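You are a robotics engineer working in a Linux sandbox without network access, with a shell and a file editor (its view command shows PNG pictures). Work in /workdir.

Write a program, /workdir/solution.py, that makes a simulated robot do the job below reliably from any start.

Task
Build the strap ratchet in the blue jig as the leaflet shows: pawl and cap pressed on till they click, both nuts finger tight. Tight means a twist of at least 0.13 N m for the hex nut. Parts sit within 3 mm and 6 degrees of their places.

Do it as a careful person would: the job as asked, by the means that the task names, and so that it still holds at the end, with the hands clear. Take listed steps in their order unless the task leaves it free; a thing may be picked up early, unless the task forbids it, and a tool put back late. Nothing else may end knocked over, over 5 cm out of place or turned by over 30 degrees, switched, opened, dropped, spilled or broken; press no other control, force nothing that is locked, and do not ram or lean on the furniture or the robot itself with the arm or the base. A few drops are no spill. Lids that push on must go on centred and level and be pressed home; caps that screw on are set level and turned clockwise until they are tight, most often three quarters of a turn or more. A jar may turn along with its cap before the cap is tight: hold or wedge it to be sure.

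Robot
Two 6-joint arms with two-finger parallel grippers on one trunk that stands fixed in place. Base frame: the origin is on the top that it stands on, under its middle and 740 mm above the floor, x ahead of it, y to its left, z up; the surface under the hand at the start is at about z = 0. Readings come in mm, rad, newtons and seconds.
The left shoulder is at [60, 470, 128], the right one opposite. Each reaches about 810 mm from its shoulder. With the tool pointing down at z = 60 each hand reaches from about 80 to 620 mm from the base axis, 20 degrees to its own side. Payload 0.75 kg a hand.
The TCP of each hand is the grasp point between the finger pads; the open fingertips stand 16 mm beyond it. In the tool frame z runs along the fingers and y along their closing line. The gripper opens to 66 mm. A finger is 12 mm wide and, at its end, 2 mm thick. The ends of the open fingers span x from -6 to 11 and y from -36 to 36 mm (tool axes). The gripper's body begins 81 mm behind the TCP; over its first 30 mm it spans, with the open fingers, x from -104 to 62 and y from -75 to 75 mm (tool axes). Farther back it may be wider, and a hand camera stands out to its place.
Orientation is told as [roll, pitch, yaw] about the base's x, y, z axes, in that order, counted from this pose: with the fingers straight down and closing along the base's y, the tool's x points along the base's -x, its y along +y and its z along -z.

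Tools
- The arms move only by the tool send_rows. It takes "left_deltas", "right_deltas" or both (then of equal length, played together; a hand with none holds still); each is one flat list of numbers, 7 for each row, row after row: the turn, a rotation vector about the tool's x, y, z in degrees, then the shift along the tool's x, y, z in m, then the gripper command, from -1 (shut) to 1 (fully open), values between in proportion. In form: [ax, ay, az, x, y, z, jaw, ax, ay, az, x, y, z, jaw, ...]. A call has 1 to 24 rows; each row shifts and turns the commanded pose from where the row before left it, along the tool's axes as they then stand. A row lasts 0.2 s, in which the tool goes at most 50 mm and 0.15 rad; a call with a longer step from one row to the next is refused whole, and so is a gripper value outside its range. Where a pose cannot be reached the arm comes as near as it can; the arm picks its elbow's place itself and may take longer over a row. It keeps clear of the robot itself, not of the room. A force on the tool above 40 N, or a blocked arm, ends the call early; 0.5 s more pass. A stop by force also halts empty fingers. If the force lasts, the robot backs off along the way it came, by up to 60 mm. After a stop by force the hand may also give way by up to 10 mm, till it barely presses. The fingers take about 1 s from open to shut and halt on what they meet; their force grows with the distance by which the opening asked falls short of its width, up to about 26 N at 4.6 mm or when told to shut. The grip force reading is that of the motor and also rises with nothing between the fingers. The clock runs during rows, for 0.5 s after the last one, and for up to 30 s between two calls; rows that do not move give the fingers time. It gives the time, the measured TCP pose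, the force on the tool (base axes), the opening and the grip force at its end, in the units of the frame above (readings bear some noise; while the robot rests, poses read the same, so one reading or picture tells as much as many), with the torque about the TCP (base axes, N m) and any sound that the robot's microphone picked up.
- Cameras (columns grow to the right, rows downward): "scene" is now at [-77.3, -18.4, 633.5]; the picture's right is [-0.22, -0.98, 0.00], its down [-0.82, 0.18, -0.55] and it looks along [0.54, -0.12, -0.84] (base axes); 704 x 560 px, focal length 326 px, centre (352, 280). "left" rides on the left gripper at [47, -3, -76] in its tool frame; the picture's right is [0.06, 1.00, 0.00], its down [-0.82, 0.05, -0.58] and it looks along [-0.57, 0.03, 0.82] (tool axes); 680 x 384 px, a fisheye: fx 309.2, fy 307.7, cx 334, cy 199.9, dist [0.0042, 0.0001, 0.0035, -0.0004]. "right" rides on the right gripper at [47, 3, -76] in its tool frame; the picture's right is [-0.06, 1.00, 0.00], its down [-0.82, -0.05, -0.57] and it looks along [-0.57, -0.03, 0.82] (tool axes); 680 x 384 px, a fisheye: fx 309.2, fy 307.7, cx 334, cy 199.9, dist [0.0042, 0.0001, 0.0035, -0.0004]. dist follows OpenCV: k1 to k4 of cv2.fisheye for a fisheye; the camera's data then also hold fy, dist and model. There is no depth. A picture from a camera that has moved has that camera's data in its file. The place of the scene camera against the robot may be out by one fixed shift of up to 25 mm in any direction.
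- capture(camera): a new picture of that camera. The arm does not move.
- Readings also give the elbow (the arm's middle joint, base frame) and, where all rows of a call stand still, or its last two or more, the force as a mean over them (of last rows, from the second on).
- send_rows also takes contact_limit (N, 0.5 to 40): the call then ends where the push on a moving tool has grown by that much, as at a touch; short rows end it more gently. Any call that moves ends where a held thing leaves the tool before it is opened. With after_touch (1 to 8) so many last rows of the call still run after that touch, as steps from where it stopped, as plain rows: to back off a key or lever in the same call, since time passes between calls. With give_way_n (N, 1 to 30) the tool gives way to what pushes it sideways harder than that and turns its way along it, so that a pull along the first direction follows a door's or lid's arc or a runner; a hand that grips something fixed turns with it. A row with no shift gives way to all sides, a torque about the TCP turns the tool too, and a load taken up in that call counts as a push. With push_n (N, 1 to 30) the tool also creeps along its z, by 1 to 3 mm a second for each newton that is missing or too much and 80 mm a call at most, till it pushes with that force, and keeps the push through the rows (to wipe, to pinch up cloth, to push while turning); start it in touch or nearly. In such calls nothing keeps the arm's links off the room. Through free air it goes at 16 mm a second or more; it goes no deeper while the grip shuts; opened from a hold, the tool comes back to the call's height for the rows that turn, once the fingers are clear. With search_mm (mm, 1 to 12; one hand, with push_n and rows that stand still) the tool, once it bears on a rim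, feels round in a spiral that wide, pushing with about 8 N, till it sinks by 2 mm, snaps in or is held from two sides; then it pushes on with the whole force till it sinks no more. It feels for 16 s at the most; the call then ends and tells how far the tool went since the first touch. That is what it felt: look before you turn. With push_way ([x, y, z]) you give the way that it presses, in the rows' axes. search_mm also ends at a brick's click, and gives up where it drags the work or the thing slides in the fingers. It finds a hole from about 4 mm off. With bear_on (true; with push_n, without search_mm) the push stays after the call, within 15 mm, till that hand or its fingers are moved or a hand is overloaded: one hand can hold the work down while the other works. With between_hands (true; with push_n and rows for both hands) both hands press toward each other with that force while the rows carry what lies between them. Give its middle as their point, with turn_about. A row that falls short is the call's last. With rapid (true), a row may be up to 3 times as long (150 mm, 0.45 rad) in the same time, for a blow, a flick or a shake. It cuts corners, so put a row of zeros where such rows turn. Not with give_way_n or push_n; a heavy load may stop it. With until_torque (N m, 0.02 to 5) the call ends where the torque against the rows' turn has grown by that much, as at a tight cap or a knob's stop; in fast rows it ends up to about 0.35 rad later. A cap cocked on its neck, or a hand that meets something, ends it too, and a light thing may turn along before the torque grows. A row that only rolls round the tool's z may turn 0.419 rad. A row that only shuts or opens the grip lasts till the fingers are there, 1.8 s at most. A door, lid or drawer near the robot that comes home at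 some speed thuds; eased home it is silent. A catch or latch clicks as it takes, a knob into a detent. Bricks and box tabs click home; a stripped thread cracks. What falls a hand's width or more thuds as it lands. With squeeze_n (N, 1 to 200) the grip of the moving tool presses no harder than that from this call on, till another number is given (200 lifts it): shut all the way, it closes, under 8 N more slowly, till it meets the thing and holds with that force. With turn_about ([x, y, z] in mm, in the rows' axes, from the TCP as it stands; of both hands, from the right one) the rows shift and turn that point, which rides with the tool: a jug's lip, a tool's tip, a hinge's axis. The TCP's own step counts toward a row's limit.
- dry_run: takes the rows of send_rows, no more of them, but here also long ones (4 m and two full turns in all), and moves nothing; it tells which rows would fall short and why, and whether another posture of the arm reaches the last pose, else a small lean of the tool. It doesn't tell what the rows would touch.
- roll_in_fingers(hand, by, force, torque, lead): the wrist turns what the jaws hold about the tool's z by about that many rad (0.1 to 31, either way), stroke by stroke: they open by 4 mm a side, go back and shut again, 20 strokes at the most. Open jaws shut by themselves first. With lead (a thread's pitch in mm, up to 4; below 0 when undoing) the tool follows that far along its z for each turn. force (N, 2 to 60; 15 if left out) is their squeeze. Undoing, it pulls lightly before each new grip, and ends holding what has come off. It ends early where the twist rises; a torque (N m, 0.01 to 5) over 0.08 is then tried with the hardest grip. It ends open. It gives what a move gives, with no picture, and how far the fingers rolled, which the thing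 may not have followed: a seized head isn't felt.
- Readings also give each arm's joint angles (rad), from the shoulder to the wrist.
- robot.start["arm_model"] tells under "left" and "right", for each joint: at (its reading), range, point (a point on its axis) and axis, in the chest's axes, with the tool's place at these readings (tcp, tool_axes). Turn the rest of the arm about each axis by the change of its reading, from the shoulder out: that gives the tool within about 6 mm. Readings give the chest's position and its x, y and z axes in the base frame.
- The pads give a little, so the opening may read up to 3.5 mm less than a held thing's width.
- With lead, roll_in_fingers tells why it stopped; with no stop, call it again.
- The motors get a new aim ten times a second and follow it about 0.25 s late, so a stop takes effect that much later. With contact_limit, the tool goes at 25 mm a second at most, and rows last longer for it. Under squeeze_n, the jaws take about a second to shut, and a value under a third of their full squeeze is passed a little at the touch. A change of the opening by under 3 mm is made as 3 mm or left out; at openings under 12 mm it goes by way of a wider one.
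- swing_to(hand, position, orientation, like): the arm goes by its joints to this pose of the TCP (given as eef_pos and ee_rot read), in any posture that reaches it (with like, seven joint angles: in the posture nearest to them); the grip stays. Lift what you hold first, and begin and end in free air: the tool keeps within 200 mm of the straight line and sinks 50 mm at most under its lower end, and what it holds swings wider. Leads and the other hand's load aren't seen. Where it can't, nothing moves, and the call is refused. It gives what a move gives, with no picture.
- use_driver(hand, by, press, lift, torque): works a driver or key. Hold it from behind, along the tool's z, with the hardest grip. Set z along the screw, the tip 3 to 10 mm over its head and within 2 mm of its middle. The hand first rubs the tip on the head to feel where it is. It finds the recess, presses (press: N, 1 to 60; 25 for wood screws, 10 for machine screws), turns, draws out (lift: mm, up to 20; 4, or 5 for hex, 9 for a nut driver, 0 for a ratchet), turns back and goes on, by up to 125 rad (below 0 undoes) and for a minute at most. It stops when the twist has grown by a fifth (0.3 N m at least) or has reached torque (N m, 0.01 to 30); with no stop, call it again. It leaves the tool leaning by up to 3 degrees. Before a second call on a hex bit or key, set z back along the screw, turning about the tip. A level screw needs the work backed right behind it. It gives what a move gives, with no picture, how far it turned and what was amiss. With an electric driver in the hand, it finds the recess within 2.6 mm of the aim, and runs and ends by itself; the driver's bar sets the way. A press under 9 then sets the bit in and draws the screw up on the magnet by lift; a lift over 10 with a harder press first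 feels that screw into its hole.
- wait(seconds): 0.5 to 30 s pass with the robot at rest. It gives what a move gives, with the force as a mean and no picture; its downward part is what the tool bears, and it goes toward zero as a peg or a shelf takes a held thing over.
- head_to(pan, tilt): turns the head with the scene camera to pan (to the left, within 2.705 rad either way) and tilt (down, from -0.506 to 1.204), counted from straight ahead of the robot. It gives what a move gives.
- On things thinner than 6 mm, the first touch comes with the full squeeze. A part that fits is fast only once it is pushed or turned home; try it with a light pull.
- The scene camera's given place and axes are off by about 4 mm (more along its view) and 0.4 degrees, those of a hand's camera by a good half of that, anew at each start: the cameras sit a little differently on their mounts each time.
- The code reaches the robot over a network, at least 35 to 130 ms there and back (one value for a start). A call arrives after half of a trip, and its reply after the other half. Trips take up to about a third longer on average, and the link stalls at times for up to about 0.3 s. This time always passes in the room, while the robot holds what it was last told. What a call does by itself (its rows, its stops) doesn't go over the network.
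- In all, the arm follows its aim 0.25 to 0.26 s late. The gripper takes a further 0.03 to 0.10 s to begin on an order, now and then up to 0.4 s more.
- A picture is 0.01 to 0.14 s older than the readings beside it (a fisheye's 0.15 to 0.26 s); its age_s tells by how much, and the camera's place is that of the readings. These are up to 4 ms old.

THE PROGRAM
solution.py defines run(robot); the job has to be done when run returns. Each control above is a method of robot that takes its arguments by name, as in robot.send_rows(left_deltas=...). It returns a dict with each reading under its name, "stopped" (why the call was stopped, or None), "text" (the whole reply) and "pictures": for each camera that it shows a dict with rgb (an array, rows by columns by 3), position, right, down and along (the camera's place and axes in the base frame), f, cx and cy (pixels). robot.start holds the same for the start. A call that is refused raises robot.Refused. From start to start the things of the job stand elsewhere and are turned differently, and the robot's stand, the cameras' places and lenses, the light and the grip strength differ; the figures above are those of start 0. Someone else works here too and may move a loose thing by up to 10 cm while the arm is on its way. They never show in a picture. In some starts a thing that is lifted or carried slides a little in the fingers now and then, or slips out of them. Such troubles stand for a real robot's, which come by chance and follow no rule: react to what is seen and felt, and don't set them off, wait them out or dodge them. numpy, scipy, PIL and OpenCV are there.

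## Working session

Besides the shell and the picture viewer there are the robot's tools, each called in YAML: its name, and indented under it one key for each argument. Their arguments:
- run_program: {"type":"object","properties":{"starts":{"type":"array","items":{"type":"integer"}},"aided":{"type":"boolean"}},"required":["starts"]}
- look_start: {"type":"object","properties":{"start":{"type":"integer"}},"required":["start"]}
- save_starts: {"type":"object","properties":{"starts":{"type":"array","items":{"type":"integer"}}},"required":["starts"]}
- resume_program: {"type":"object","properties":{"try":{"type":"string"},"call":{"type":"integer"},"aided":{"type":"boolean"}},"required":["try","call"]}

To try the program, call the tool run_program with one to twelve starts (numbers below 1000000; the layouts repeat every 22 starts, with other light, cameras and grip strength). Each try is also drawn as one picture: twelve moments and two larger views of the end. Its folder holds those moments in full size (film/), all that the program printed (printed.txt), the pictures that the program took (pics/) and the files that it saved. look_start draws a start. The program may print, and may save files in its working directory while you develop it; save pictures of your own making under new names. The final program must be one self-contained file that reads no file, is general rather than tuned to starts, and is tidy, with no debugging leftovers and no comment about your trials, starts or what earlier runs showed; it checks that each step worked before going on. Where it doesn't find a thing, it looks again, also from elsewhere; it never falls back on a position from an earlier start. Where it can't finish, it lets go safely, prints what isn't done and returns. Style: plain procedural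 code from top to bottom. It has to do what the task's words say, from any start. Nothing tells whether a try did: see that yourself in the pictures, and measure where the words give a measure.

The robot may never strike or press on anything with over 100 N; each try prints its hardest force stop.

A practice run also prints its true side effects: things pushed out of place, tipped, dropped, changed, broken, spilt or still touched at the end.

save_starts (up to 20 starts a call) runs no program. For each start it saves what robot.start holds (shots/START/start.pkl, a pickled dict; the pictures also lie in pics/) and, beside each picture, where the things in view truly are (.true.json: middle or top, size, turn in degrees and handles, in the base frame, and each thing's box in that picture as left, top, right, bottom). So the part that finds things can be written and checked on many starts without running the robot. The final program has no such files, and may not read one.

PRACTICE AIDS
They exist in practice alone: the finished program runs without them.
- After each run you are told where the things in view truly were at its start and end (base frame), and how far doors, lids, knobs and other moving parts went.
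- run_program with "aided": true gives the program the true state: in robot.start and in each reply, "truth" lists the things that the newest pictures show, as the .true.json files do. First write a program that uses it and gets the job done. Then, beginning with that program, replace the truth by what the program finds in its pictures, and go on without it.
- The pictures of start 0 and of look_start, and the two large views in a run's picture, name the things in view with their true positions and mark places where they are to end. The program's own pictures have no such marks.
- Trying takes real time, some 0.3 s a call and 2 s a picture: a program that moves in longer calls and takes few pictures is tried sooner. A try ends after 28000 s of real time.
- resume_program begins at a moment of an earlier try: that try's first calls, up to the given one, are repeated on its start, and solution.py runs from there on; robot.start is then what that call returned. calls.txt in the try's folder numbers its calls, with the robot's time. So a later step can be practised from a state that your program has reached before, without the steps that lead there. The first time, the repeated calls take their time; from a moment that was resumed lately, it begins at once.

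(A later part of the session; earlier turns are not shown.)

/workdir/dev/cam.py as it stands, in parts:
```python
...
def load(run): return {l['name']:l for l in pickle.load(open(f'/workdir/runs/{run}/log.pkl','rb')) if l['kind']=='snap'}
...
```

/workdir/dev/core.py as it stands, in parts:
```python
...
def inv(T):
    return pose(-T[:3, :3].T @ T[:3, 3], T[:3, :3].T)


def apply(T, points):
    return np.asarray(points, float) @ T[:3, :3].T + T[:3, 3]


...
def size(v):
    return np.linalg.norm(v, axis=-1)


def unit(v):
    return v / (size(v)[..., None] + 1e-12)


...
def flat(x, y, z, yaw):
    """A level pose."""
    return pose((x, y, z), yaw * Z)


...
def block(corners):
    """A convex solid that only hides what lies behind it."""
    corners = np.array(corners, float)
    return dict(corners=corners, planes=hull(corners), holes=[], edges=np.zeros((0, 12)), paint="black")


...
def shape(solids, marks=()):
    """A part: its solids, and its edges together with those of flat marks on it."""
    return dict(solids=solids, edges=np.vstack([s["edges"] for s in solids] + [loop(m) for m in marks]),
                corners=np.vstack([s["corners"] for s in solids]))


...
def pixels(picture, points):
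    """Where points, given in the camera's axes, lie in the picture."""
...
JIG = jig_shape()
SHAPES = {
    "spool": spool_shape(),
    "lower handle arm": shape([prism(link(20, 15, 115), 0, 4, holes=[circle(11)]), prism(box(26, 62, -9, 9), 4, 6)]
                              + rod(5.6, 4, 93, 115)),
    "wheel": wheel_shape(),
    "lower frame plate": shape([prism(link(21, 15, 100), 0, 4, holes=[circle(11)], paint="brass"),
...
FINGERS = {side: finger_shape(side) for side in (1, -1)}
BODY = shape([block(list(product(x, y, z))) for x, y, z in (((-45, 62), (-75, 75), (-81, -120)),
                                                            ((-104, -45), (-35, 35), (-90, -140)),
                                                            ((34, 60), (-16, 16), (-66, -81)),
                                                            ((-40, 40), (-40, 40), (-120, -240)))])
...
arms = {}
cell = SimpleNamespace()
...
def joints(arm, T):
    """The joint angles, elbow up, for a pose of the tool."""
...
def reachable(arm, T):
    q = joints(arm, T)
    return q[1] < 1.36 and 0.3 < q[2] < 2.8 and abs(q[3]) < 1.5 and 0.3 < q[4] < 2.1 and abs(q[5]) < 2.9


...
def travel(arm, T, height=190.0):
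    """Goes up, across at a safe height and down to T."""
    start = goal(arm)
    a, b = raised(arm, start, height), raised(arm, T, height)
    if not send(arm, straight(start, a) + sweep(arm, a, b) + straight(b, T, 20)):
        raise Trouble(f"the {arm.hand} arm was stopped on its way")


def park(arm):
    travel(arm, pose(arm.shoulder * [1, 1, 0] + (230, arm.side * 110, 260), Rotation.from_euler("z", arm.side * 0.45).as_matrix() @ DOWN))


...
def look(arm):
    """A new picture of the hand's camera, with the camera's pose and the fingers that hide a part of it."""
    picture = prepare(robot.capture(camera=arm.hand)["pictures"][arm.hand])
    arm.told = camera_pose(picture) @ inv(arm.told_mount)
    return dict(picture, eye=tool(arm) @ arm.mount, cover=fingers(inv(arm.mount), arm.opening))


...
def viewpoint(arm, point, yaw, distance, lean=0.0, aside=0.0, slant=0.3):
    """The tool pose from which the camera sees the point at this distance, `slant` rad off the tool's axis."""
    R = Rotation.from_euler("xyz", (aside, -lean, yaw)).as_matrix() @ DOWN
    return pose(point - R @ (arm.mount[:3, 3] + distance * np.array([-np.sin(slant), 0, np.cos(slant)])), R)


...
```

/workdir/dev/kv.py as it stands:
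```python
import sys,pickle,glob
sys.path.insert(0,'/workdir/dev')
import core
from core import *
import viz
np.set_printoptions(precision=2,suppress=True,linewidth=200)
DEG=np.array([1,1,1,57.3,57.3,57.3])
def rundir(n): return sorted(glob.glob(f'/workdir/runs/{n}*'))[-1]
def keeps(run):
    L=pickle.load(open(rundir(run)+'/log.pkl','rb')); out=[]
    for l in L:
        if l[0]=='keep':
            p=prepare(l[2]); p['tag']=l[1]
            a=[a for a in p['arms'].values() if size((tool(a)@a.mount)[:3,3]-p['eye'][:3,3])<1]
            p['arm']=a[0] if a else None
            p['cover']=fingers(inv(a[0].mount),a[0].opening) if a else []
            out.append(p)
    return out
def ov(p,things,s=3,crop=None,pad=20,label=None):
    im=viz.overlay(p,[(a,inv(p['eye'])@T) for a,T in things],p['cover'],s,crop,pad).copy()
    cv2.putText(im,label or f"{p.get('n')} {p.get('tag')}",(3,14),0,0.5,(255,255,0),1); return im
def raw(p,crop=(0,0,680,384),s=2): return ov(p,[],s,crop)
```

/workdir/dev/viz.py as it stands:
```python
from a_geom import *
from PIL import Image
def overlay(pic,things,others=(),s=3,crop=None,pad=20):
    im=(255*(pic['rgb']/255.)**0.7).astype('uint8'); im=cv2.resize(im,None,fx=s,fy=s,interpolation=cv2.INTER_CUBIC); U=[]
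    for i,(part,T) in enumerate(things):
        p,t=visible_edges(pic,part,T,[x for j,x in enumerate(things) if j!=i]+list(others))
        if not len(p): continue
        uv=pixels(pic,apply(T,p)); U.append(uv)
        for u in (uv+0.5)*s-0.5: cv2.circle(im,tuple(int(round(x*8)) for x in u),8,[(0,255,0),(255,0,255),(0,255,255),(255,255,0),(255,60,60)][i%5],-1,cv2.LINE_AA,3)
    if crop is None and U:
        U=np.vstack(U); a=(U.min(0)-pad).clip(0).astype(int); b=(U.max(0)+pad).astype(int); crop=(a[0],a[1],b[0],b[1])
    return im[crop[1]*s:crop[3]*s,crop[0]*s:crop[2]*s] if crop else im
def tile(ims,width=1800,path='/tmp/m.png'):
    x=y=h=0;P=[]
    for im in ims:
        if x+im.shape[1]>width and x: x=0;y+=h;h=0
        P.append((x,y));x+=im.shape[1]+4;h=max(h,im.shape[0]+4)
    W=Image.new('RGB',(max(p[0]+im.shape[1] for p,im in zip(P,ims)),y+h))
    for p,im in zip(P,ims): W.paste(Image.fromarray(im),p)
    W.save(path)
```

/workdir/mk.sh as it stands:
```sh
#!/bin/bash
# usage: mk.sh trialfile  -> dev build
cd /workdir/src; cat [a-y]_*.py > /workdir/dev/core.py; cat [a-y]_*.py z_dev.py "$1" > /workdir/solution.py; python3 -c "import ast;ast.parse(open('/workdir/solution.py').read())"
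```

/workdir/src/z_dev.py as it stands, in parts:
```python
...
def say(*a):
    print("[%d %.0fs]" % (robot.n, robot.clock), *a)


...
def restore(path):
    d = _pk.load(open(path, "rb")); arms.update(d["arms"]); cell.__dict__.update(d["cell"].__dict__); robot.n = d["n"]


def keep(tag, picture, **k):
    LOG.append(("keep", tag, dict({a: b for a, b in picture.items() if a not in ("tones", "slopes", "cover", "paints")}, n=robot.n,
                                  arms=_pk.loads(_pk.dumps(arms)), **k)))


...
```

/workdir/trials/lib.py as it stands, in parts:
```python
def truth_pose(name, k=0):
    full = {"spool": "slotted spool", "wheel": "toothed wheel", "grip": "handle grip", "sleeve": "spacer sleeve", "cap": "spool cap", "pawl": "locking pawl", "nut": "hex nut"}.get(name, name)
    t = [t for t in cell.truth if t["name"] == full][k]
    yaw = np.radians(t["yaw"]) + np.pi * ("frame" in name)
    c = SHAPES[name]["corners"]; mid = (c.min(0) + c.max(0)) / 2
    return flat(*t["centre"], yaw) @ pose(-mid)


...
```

View /tmp/m.png

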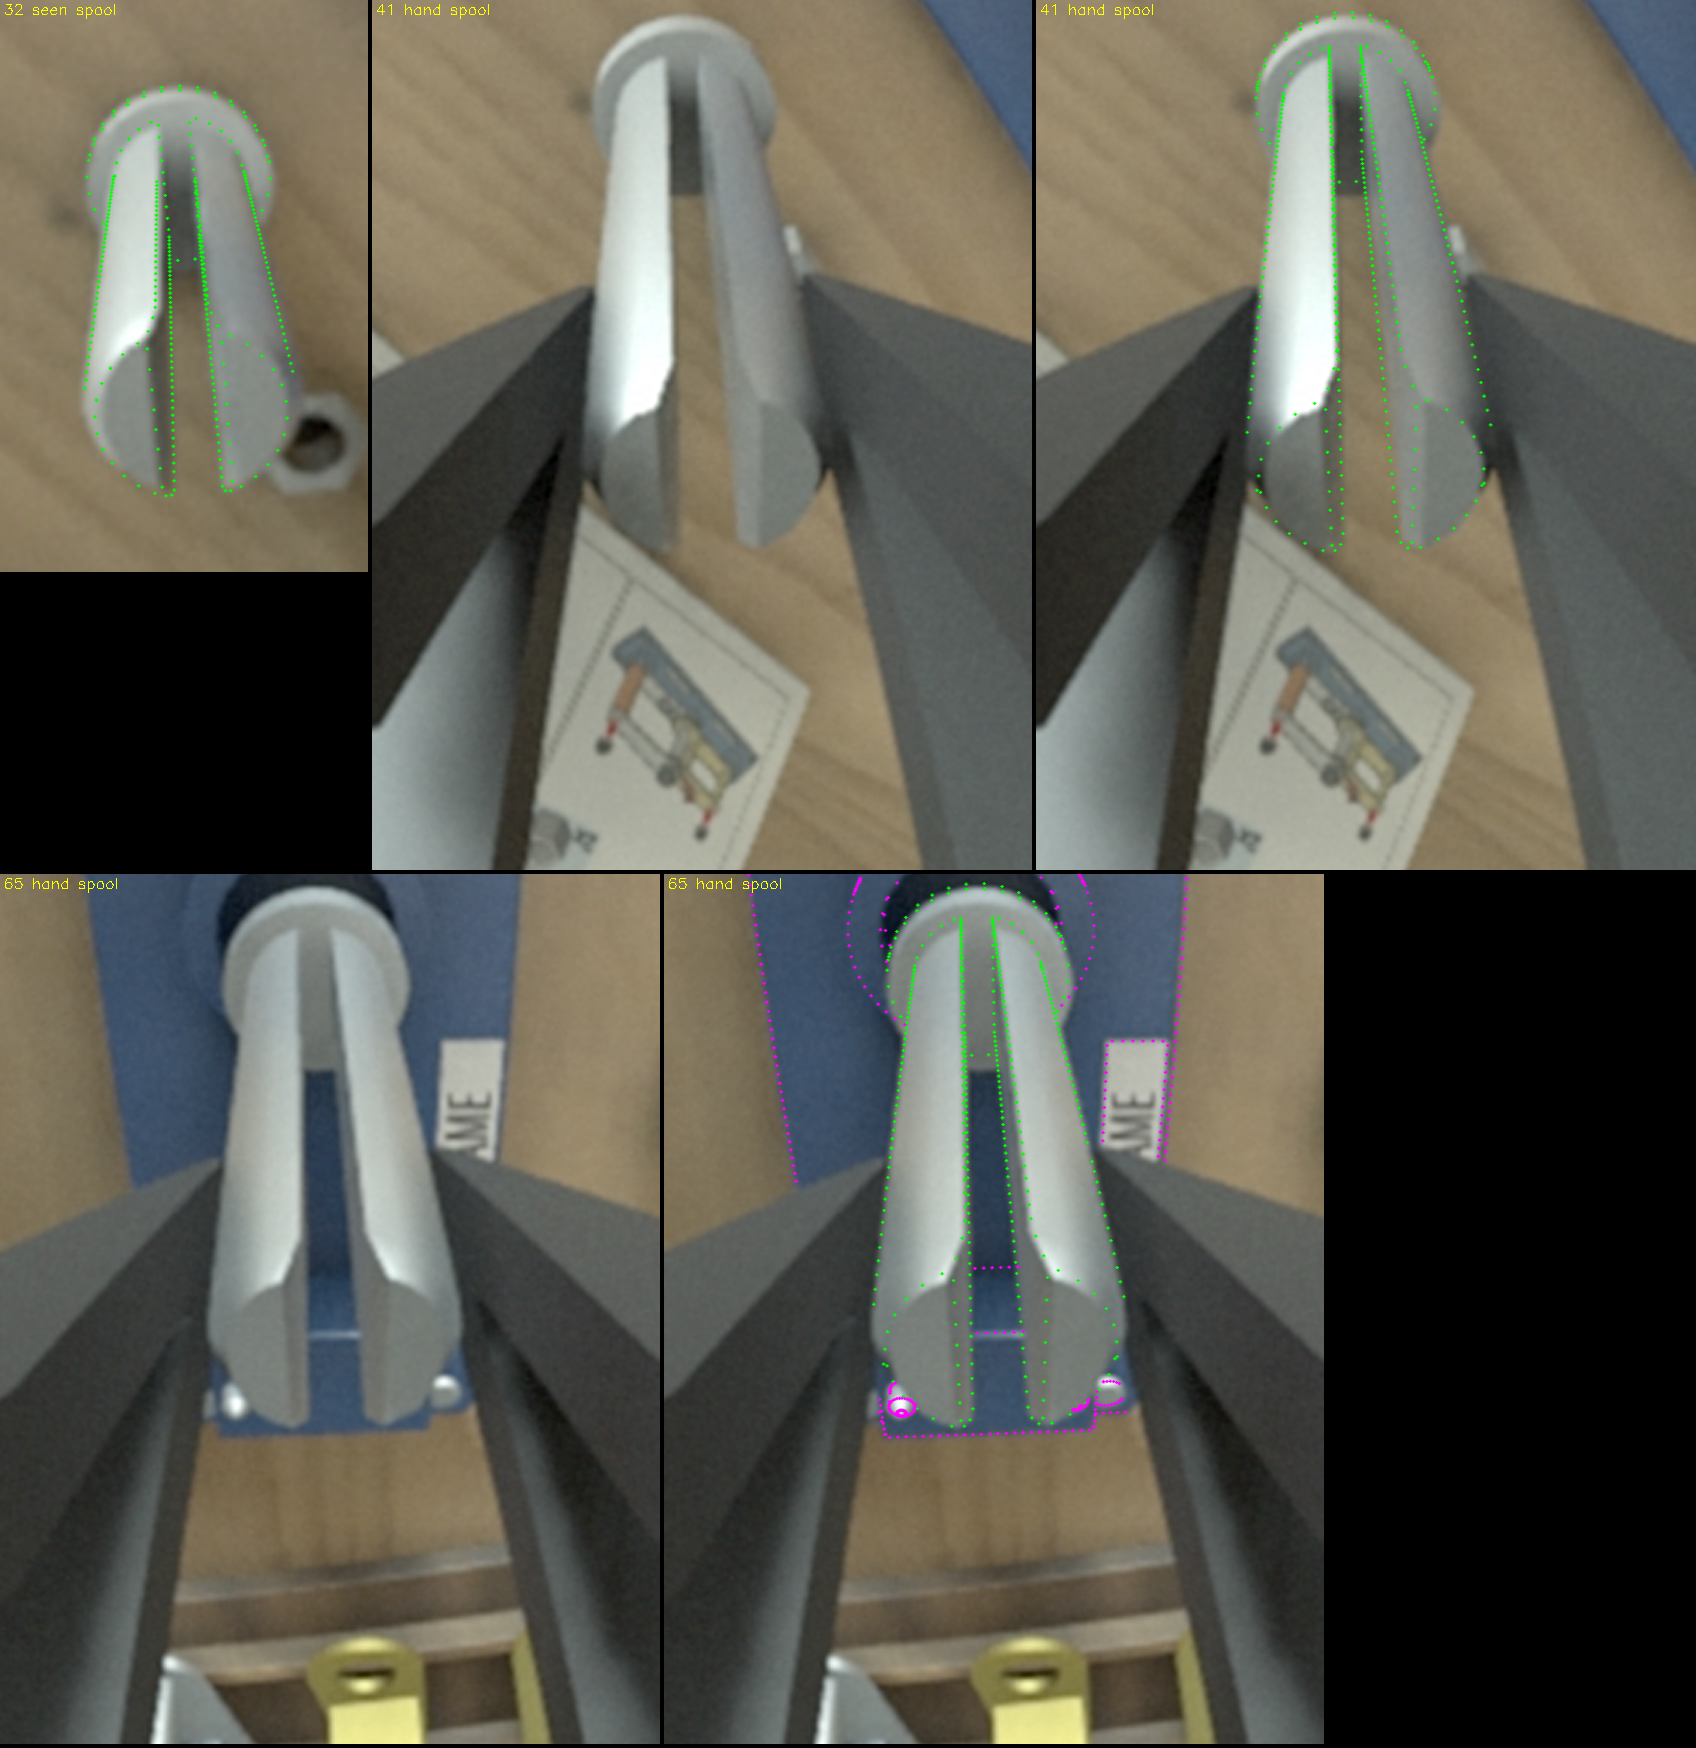

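```bash
cd /workdir && python3 - <<'E'
s=open('src/b_parts.py').read()
s+='''

def skin(part, step):
    """Points all over a shape, about `step` apart."""
    points = []
    for solid in part["solids"]:
        for a, b, c in solid["corners"][ConvexHull(solid["corners"]).simplices]:
            k = np.linspace(0, 1, int(2 * max(size(a - b), size(a - c)) / step) + 2)
            points += [a + u * (b - a) + v * (c - a) for u in k for v in k if u + v < 1.001]
    points = np.array(points)
    return points[np.unique((points / step * 1.4).round(), axis=0, return_index=True)[1]]


FINGER_SKIN, BODY_SKIN = skin(FINGERS[1], 5), skin(BODY, 12)
LEAFLET = shape([block([(x, y, z) for x in (-210, 210) for y, z in ((-97, 0), (37, 265), (97, 0))])])


def gripper_points(opening):
    finger = FINGER_SKIN + opening / 2 * Y
    return np.vstack([finger, finger * [1, -1, 1], BODY_SKIN])


def clearance(points, things, enough=30.0):
    """How far the points stay from the things, pairs of shape and pose, up to `enough`."""
    for part, T in things:
        local = apply(inv(T), points)
        for solid in part["solids"]:
            near = ((local > solid["corners"].min(0) - enough) & (local < solid["corners"].max(0) + enough)).all(1)
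            if near.any():
                enough = min(enough, (local[near] @ solid["planes"][:, :3].T + solid["planes"][:, 3]).max(1).min())
    return enough
'''
open('src/b_parts.py','w').write(s)
E
cat >> trials/lib.py <<'E'


NAMES = [("spool", 0), ("sleeve", 0), ("grip", 0), ("pawl", 0), ("cap", 0), ("nut", 0), ("nut", 1), ("wheel", 0), ("wheel", 1), ("lower handle arm", 0), ("lower frame plate", 0), ("upper frame plate", 0), ("upper handle arm", 0)]


def truth_things():
    t = [t for t in cell.truth if t["name"] == "leaflet"][0]
    return [(SHAPES[n], truth_pose(n, k)) for n, k in NAMES] + [(JIG, cell.jig), (LEAFLET, flat(*t["centre"][:2], 0, np.radians(t["yaw"])))]
E
cat > trials/t4.py <<'E'


def trial():
    restore("/workdir/runs/009_start17/ck_cal.pkl"); cell.built = []
    things = truth_things(); rng = np.random.default_rng(0)
    jobs = [("right", n, k, None) for n, k in NAMES[:9] if (n, k) not in (("nut", 0), ("wheel", 1))] + [("right", "jig", 0, p) for p in ((0, 0, 18), (115, 0, 25), (-100, 0, 30))]
    jobs += [("left", n, 0, p) for n, ps in (("lower handle arm", ((20, 0, 0), (115, 0, 80))), ("lower frame plate", ((15, 0, 20), (100, 0, 65))), ("upper frame plate", ((50, 0, 5),)), ("upper handle arm", ((57, 0, 0),))) for p in ps]
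    last = "right"
    for hand, n, k, p in jobs:
        arm = arms[hand]
        if hand != last: park(arms[last]); last = hand
        T = cell.jig if n == "jig" else truth_pose(n, k)
        c = (JIG if n == "jig" else SHAPES[n])["corners"]
        P = apply(T, (c.min(0) + c.max(0)) / 2 if p is None else p); V = []
        for _ in range(1500):
            U = viewpoint(arm, P, rng.uniform(-np.pi, np.pi), rng.uniform(115, 190), rng.uniform(-0.5, 0.9), rng.uniform(-0.3, 0.3), rng.uniform(0.15, 0.55))
            if not reachable(arm, U) or size(U[:2, 3] - arm.shoulder[:2]) < 200 or size(U[:2, 3]) < 220 or U[2, 3] < 50: continue
            pts = apply(U, gripper_points(66))
            if pts[:, 2].min() < 45 or min(clearance(pts + h * Z, things) for h in (0, 40, 80, 140)) < 18: continue
            V.append(U)
            if len(V) > 120: break
        D = np.array([(U @ arm.mount)[:3, 3] - P for U in V]); order = np.argsort(size(D))[:70]; V = [V[i] for i in order]; D = unit(D[order]); chosen = [int(D[:, 2].argmax())]
        while len(chosen) < (7 if n == "spool" else 5): chosen.append(int((D @ D[chosen].T).max(1).argmin()))
        for i in sorted(chosen, key=lambda i: joints(arm, V[i])[5]):
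            try: travel(arm, V[i], 190)
            except Trouble: continue
            keep(n, look(arm), T=T, p=p)
        say(n, len(V))
    park(arm)
E
cat trials/lib.py trials/t4.py > /tmp/t.py; ./mk.sh /tmp/t.py; cd dev; python3 -c "
from core import *
print(len(FINGER_SKIN),len(BODY_SKIN))"
```

```text
1185 1626
```

resume_program:
  try: "009_start17"
  call: 30

```text
start 17: the program ran to its end; ended at 61 s after 0 calls; force stops 0; side effects: none; picture: runs/012_start17/film.png
truly, at the start (base frame, mm): slotted spool middle [438.0, -43.0, 49.0], turned -127.0 degrees; lower handle arm middle [404.0, 322.0, 67.0], turned -81.0 degrees; toothed wheel middle [350.0, -240.0, 23.0], turned -90.0 degrees; lower frame plate middle [331.0, 306.0, 59.0], turned -81.0 degrees; spacer sleeve middle [260.0, 35.0, 27.0], turned 105.0 degrees; handle grip middle [177.0, -396.0, 35.0], turned -3.0 degrees; upper frame plate middle [257.0, 295.0, 28.0], turned -81.0 degrees; toothed wheel middle [350.0, -340.0, 23.0], turned -90.0 degrees; upper handle arm middle [182.0, 289.0, 23.0], turned -81.0 degrees; locking pawl middle [563.0, -358.0, 7.0], turned 120.0 degrees; spool cap middle [176.0, -323.0, 7.0], turned -126.0 degrees; hex nut middle [265.0, -264.0, 15.0], turned -56.0 degrees; hex nut middle [451.0, 8.0, 6.0], turned 116.0 degrees; plate rest middle [296.0, 304.0, 11.0], turned -81.0 degrees; ratchet parts board middle [350.0, -300.0, 14.0], turned -90.0 degrees; leaflet middle [630.0, -64.0, 133.0], turned -90.0 degrees
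truly, at the end (base frame, mm): slotted spool middle [438.0, -43.0, 49.0], turned -127.0 degrees; lower handle arm middle [404.0, 322.0, 67.0], turned -81.0 degrees; toothed wheel middle [350.0, -240.0, 23.0], turned -90.0 degrees; lower frame plate middle [331.0, 306.0, 59.0], turned -81.0 degrees; spacer sleeve middle [260.0, 35.0, 27.0], turned 105.0 degrees; handle grip middle [177.0, -396.0, 35.0], turned -3.0 degrees; upper frame plate middle [257.0, 295.0, 28.0], turned -81.0 degrees; toothed wheel middle [350.0, -340.0, 23.0], turned -90.0 degrees; upper handle arm middle [182.0, 289.0, 23.0], turned -81.0 degrees; locking pawl middle [563.0, -358.0, 7.0], turned 120.0 degrees; spool cap middle [176.0, -323.0, 7.0], turned -126.0 degrees; hex nut middle [265.0, -264.0, 15.0], turned -56.0 degrees; hex nut middle [451.0, 8.0, 6.0], turned 116.0 degrees; plate rest middle [296.0, 304.0, 11.0], turned -81.0 degrees; ratchet parts board middle [350.0, -300.0, 14.0], turned -90.0 degrees
["name"] == "leaflet"][0]
        ~~~~~~~~~~~~~~~~~~~~~~~~~~~~~~~~~~~~~~~~~~~~~~~~~^^^
IndexError: list index out of range

[30 61s] end wall 0 cpu 0
```

```bash
cd /workdir && cat $(ls -d runs/* | tail -1)/log.txt
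```

```text
Traceback (most recent call last):
  File "solution.py", line 778, in run
    trial()
    ~~~~~^^
  File "solution.py", line 868, in trial
    things = truth_things(); rng = np.random.default_rng(0)
  File "solution.py", line 862, in truth_things
    t = [t for t in cell.truth if t["name"] == "leaflet"][0]
        ~~~~~~~~~~~~~~~~~~~~~~~~~~~~~~~~~~~~~~~~~~~~~~~~~^^^
IndexError: list index out of range

[30 61s] end wall 0 cpu 0
```

```bash
cd /workdir && python3 - <<'E'
s=open('trials/lib.py').read()
s=s.replace('''    t = [t for t in cell.truth if t["name"] == "leaflet"][0]
''','''    import json
    cell.truth = json.load(open("/workdir/shots/17/pics/000_scene.true.json"))["things"]
    t = [t for t in cell.truth if t["name"] == "leaflet"][0]
''')
open('trials/lib.py','w').write(s)
E
cat trials/lib.py trials/t4.py > /tmp/t.py; ./mk.sh /tmp/t.py; python3 -c "
import json;print([t['name'] for t in json.load(open('shots/17/pics/000_scene.true.json'))['things']])"
```

```text
['slotted spool', 'lower handle arm', 'toothed wheel', 'lower frame plate', 'spacer sleeve', 'handle grip', 'upper frame plate', 'toothed wheel', 'upper handle arm', 'locking pawl', 'spool cap', 'hex nut', 'hex nut', 'plate rest', 'ratchet parts board', 'leaflet']
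```

resume_program:
  try: "009_start17"
  call: 30

```text
start 17: the program ran to its end; ended at 642 s after 204 calls; force stops 0; side effects: none; picture: runs/013_start17/film.png
truly, at the start (base frame, mm): slotted spool middle [438.0, -43.0, 49.0], turned -127.0 degrees; lower handle arm middle [404.0, 322.0, 67.0], turned -81.0 degrees; toothed wheel middle [350.0, -240.0, 23.0], turned -90.0 degrees; lower frame plate middle [331.0, 306.0, 59.0], turned -81.0 degrees; spacer sleeve middle [260.0, 35.0, 27.0], turned 105.0 degrees; handle grip middle [177.0, -396.0, 35.0], turned -3.0 degrees; upper frame plate middle [257.0, 295.0, 28.0], turned -81.0 degrees; toothed wheel middle [350.0, -340.0, 23.0], turned -90.0 degrees; upper handle arm middle [182.0, 289.0, 23.0], turned -81.0 degrees; locking pawl middle [563.0, -358.0, 7.0], turned 120.0 degrees; spool cap middle [176.0, -323.0, 7.0], turned -126.0 degrees; hex nut middle [265.0, -264.0, 15.0], turned -56.0 degrees; hex nut middle [451.0, 8.0, 6.0], turned 116.0 degrees; plate rest middle [296.0, 304.0, 11.0], turned -81.0 degrees; ratchet parts board middle [350.0, -300.0, 14.0], turned -90.0 degrees; leaflet middle [630.0, -64.0, 133.0], turned -90.0 degrees
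truly, at the end (base frame, mm): slotted spool middle [438.0, -43.0, 49.0], turned -127.0 degrees; lower handle arm middle [404.0, 322.0, 67.0], turned -81.0 degrees; toothed wheel middle [350.0, -240.0, 23.0], turned -90.0 degrees; lower frame plate middle [331.0, 306.0, 59.0], turned -81.0 degrees; spacer sleeve middle [260.0, 35.0, 27.0], turned 105.0 degrees; handle grip middle [177.0, -396.0, 35.0], turned -3.0 degrees; upper frame plate middle [257.0, 295.0, 28.0], turned -81.0 degrees; toothed wheel middle [350.0, -340.0, 23.0], turned -90.0 degrees; upper handle arm middle [182.0, 289.0, 23.0], turned -81.0 degrees; locking pawl middle [563.0, -358.0, 7.0], turned 120.0 degrees; spool cap middle [176.0, -323.0, 7.0], turned -126.0 degrees; hex nut middle [265.0, -264.0, 15.0], turned -56.0 degrees; hex nut middle [451.0, 8.0, 6.0], turned 116.0 degrees; plate rest middle [296.0, 304.0, 11.0], turned -81.0 degrees; ratchet parts board middle [350.0, -300.0, 14.0], turned -90.0 degrees
s] lower frame plate 70
[207 555s] lower frame plate 70
[219 592s] upper frame plate 70
[232 632s] upper handle arm 70
[234 642s] end wall 487 cpu 54
```

```bash
cd /workdir && cat $(ls -d runs/* | tail -1)/log.txt
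```

```text
[46 102s] spool 70
[57 135s] sleeve 70
[70 168s] grip 9
[83 207s] pawl 70
[97 247s] cap 70
[108 277s] nut 48
   !! 119 send_rows None [('right hand out of reach, approached as far as the arm can', 'row 10 (row 10: joint 5 at its end (1 is at the shoulder); short by 5.0 mm and 0.07 rad)')]
[119 309s] wheel 70
[132 345s] jig 70
[144 379s] jig 70
[157 414s] jig 70
[169 450s] lower handle arm 70
[182 484s] lower handle arm 70
   !! 194 send_rows None [('left hand out of reach, approached as far as the arm can', 'row 14 (row 14: joint 5 at its end (1 is at the shoulder); short by 7.0 mm and 0.07 rad)')]
[194 520s] lower frame plate 70
[207 555s] lower frame plate 70
[219 592s] upper frame plate 70
[232 632s] upper handle arm 70
[234 642s] end wall 487 cpu 54
```

```bash
cd /workdir/dev && cat > t_a.py <<'E'
from kv import *
K=keeps('013'); ims=[]
def cropat(k,p,r,s=None):
    c=apply(inv(k['eye']),apply(k['T'],p)); u=pixels(k,c); h=int(r*309/size(c)); 
    im=cv2.getRectSubPix(k['rgb'],(2*h,2*h),tuple(map(float,u))); im=(255*(im/255.)**0.7).astype('uint8'); return cv2.resize(im,(330,330),interpolation=cv2.INTER_CUBIC)
for n,p,r in(('spool',(0,0,92),22),('sleeve',(0,0,40),28),('pawl',(10,-2,6),26),('cap',(0,0,6),22),('nut',(0,0,6),17),('wheel',(0,0,2),30)):
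    ims+=[cropat(k,p,r) for k in K if k['tag']==n][:5]
viz.tile(ims,1680)
E
python3 t_a.py
```

```text
(no output)
```

View /tmp/m.png

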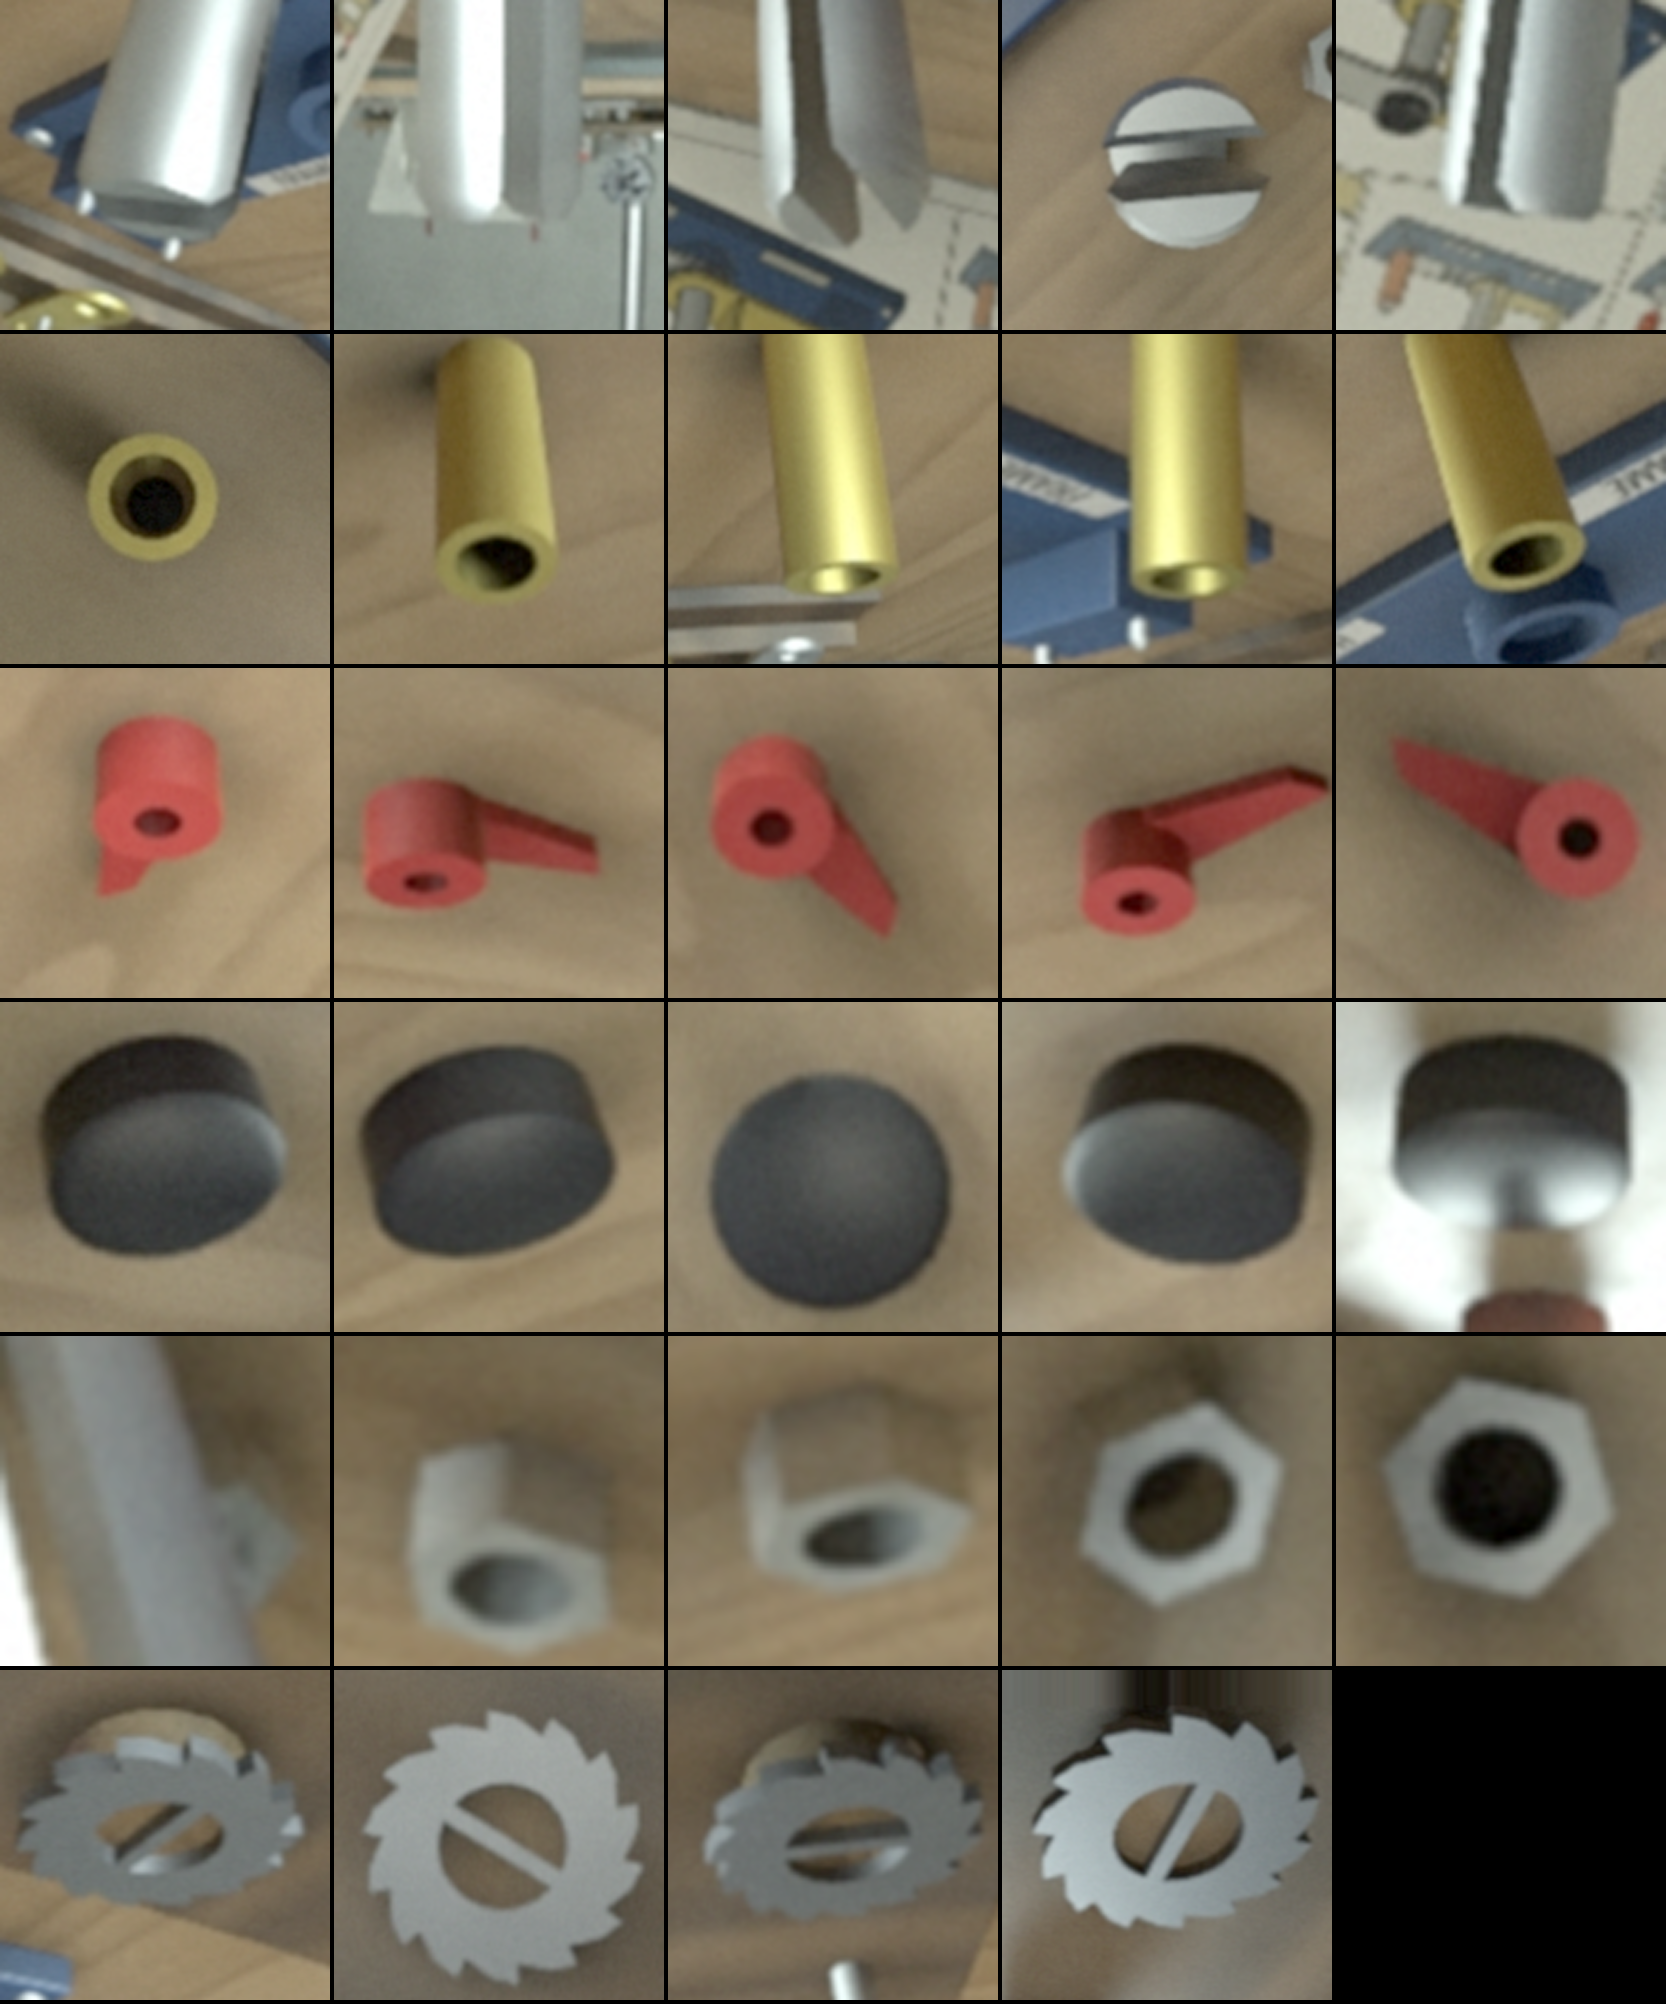

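```bash
cd /workdir && ls && cat mk.sh && wc -l src/*.py trials/*.py dev/*.py && ls runs
```

```text
dev
mk.sh
pics
runs
shots
solution.py
src
start0
trials
#!/bin/bash
# usage: mk.sh trialfile  -> dev build
cd /workdir/src; cat [a-y]_*.py > /workdir/dev/core.py; cat [a-y]_*.py z_dev.py "$1" > /workdir/solution.py; python3 -c "import ast;ast.parse(open('/workdir/solution.py').read())"
   301 src/a_geom.py
   110 src/b_parts.py
   174 src/c_arm.py
   140 src/d_look.py
    58 src/z_dev.py
    82 trials/lib.py
    27 trials/t1.py
    27 trials/t2.py
    21 trials/t3.py
    29 trials/t4.py
   279 dev/a_geom.py
    21 dev/cam.py
   725 dev/core.py
     6 dev/f1.py
    30 dev/f2.py
    19 dev/f3.py
    15 dev/f4.py
    12 dev/f5.py
    60 dev/fitshape.py
    23 dev/h1.py
    35 dev/h2.py
    42 dev/h3.py
    16 dev/jigs.py
    14 dev/kin.py
    22 dev/kv.py
    10 dev/mont.py
    59 dev/params.py
    42 dev/probe_lib.py
     8 dev/t_a.py
    20 dev/viz.py
  2427 total
002_start20
004_start0
005_start0
006_start0
007_start17
007_start22
008_start2
009_start17
009_start2
009_start22
010_start17
011_start17
012_start17
013_start17
```

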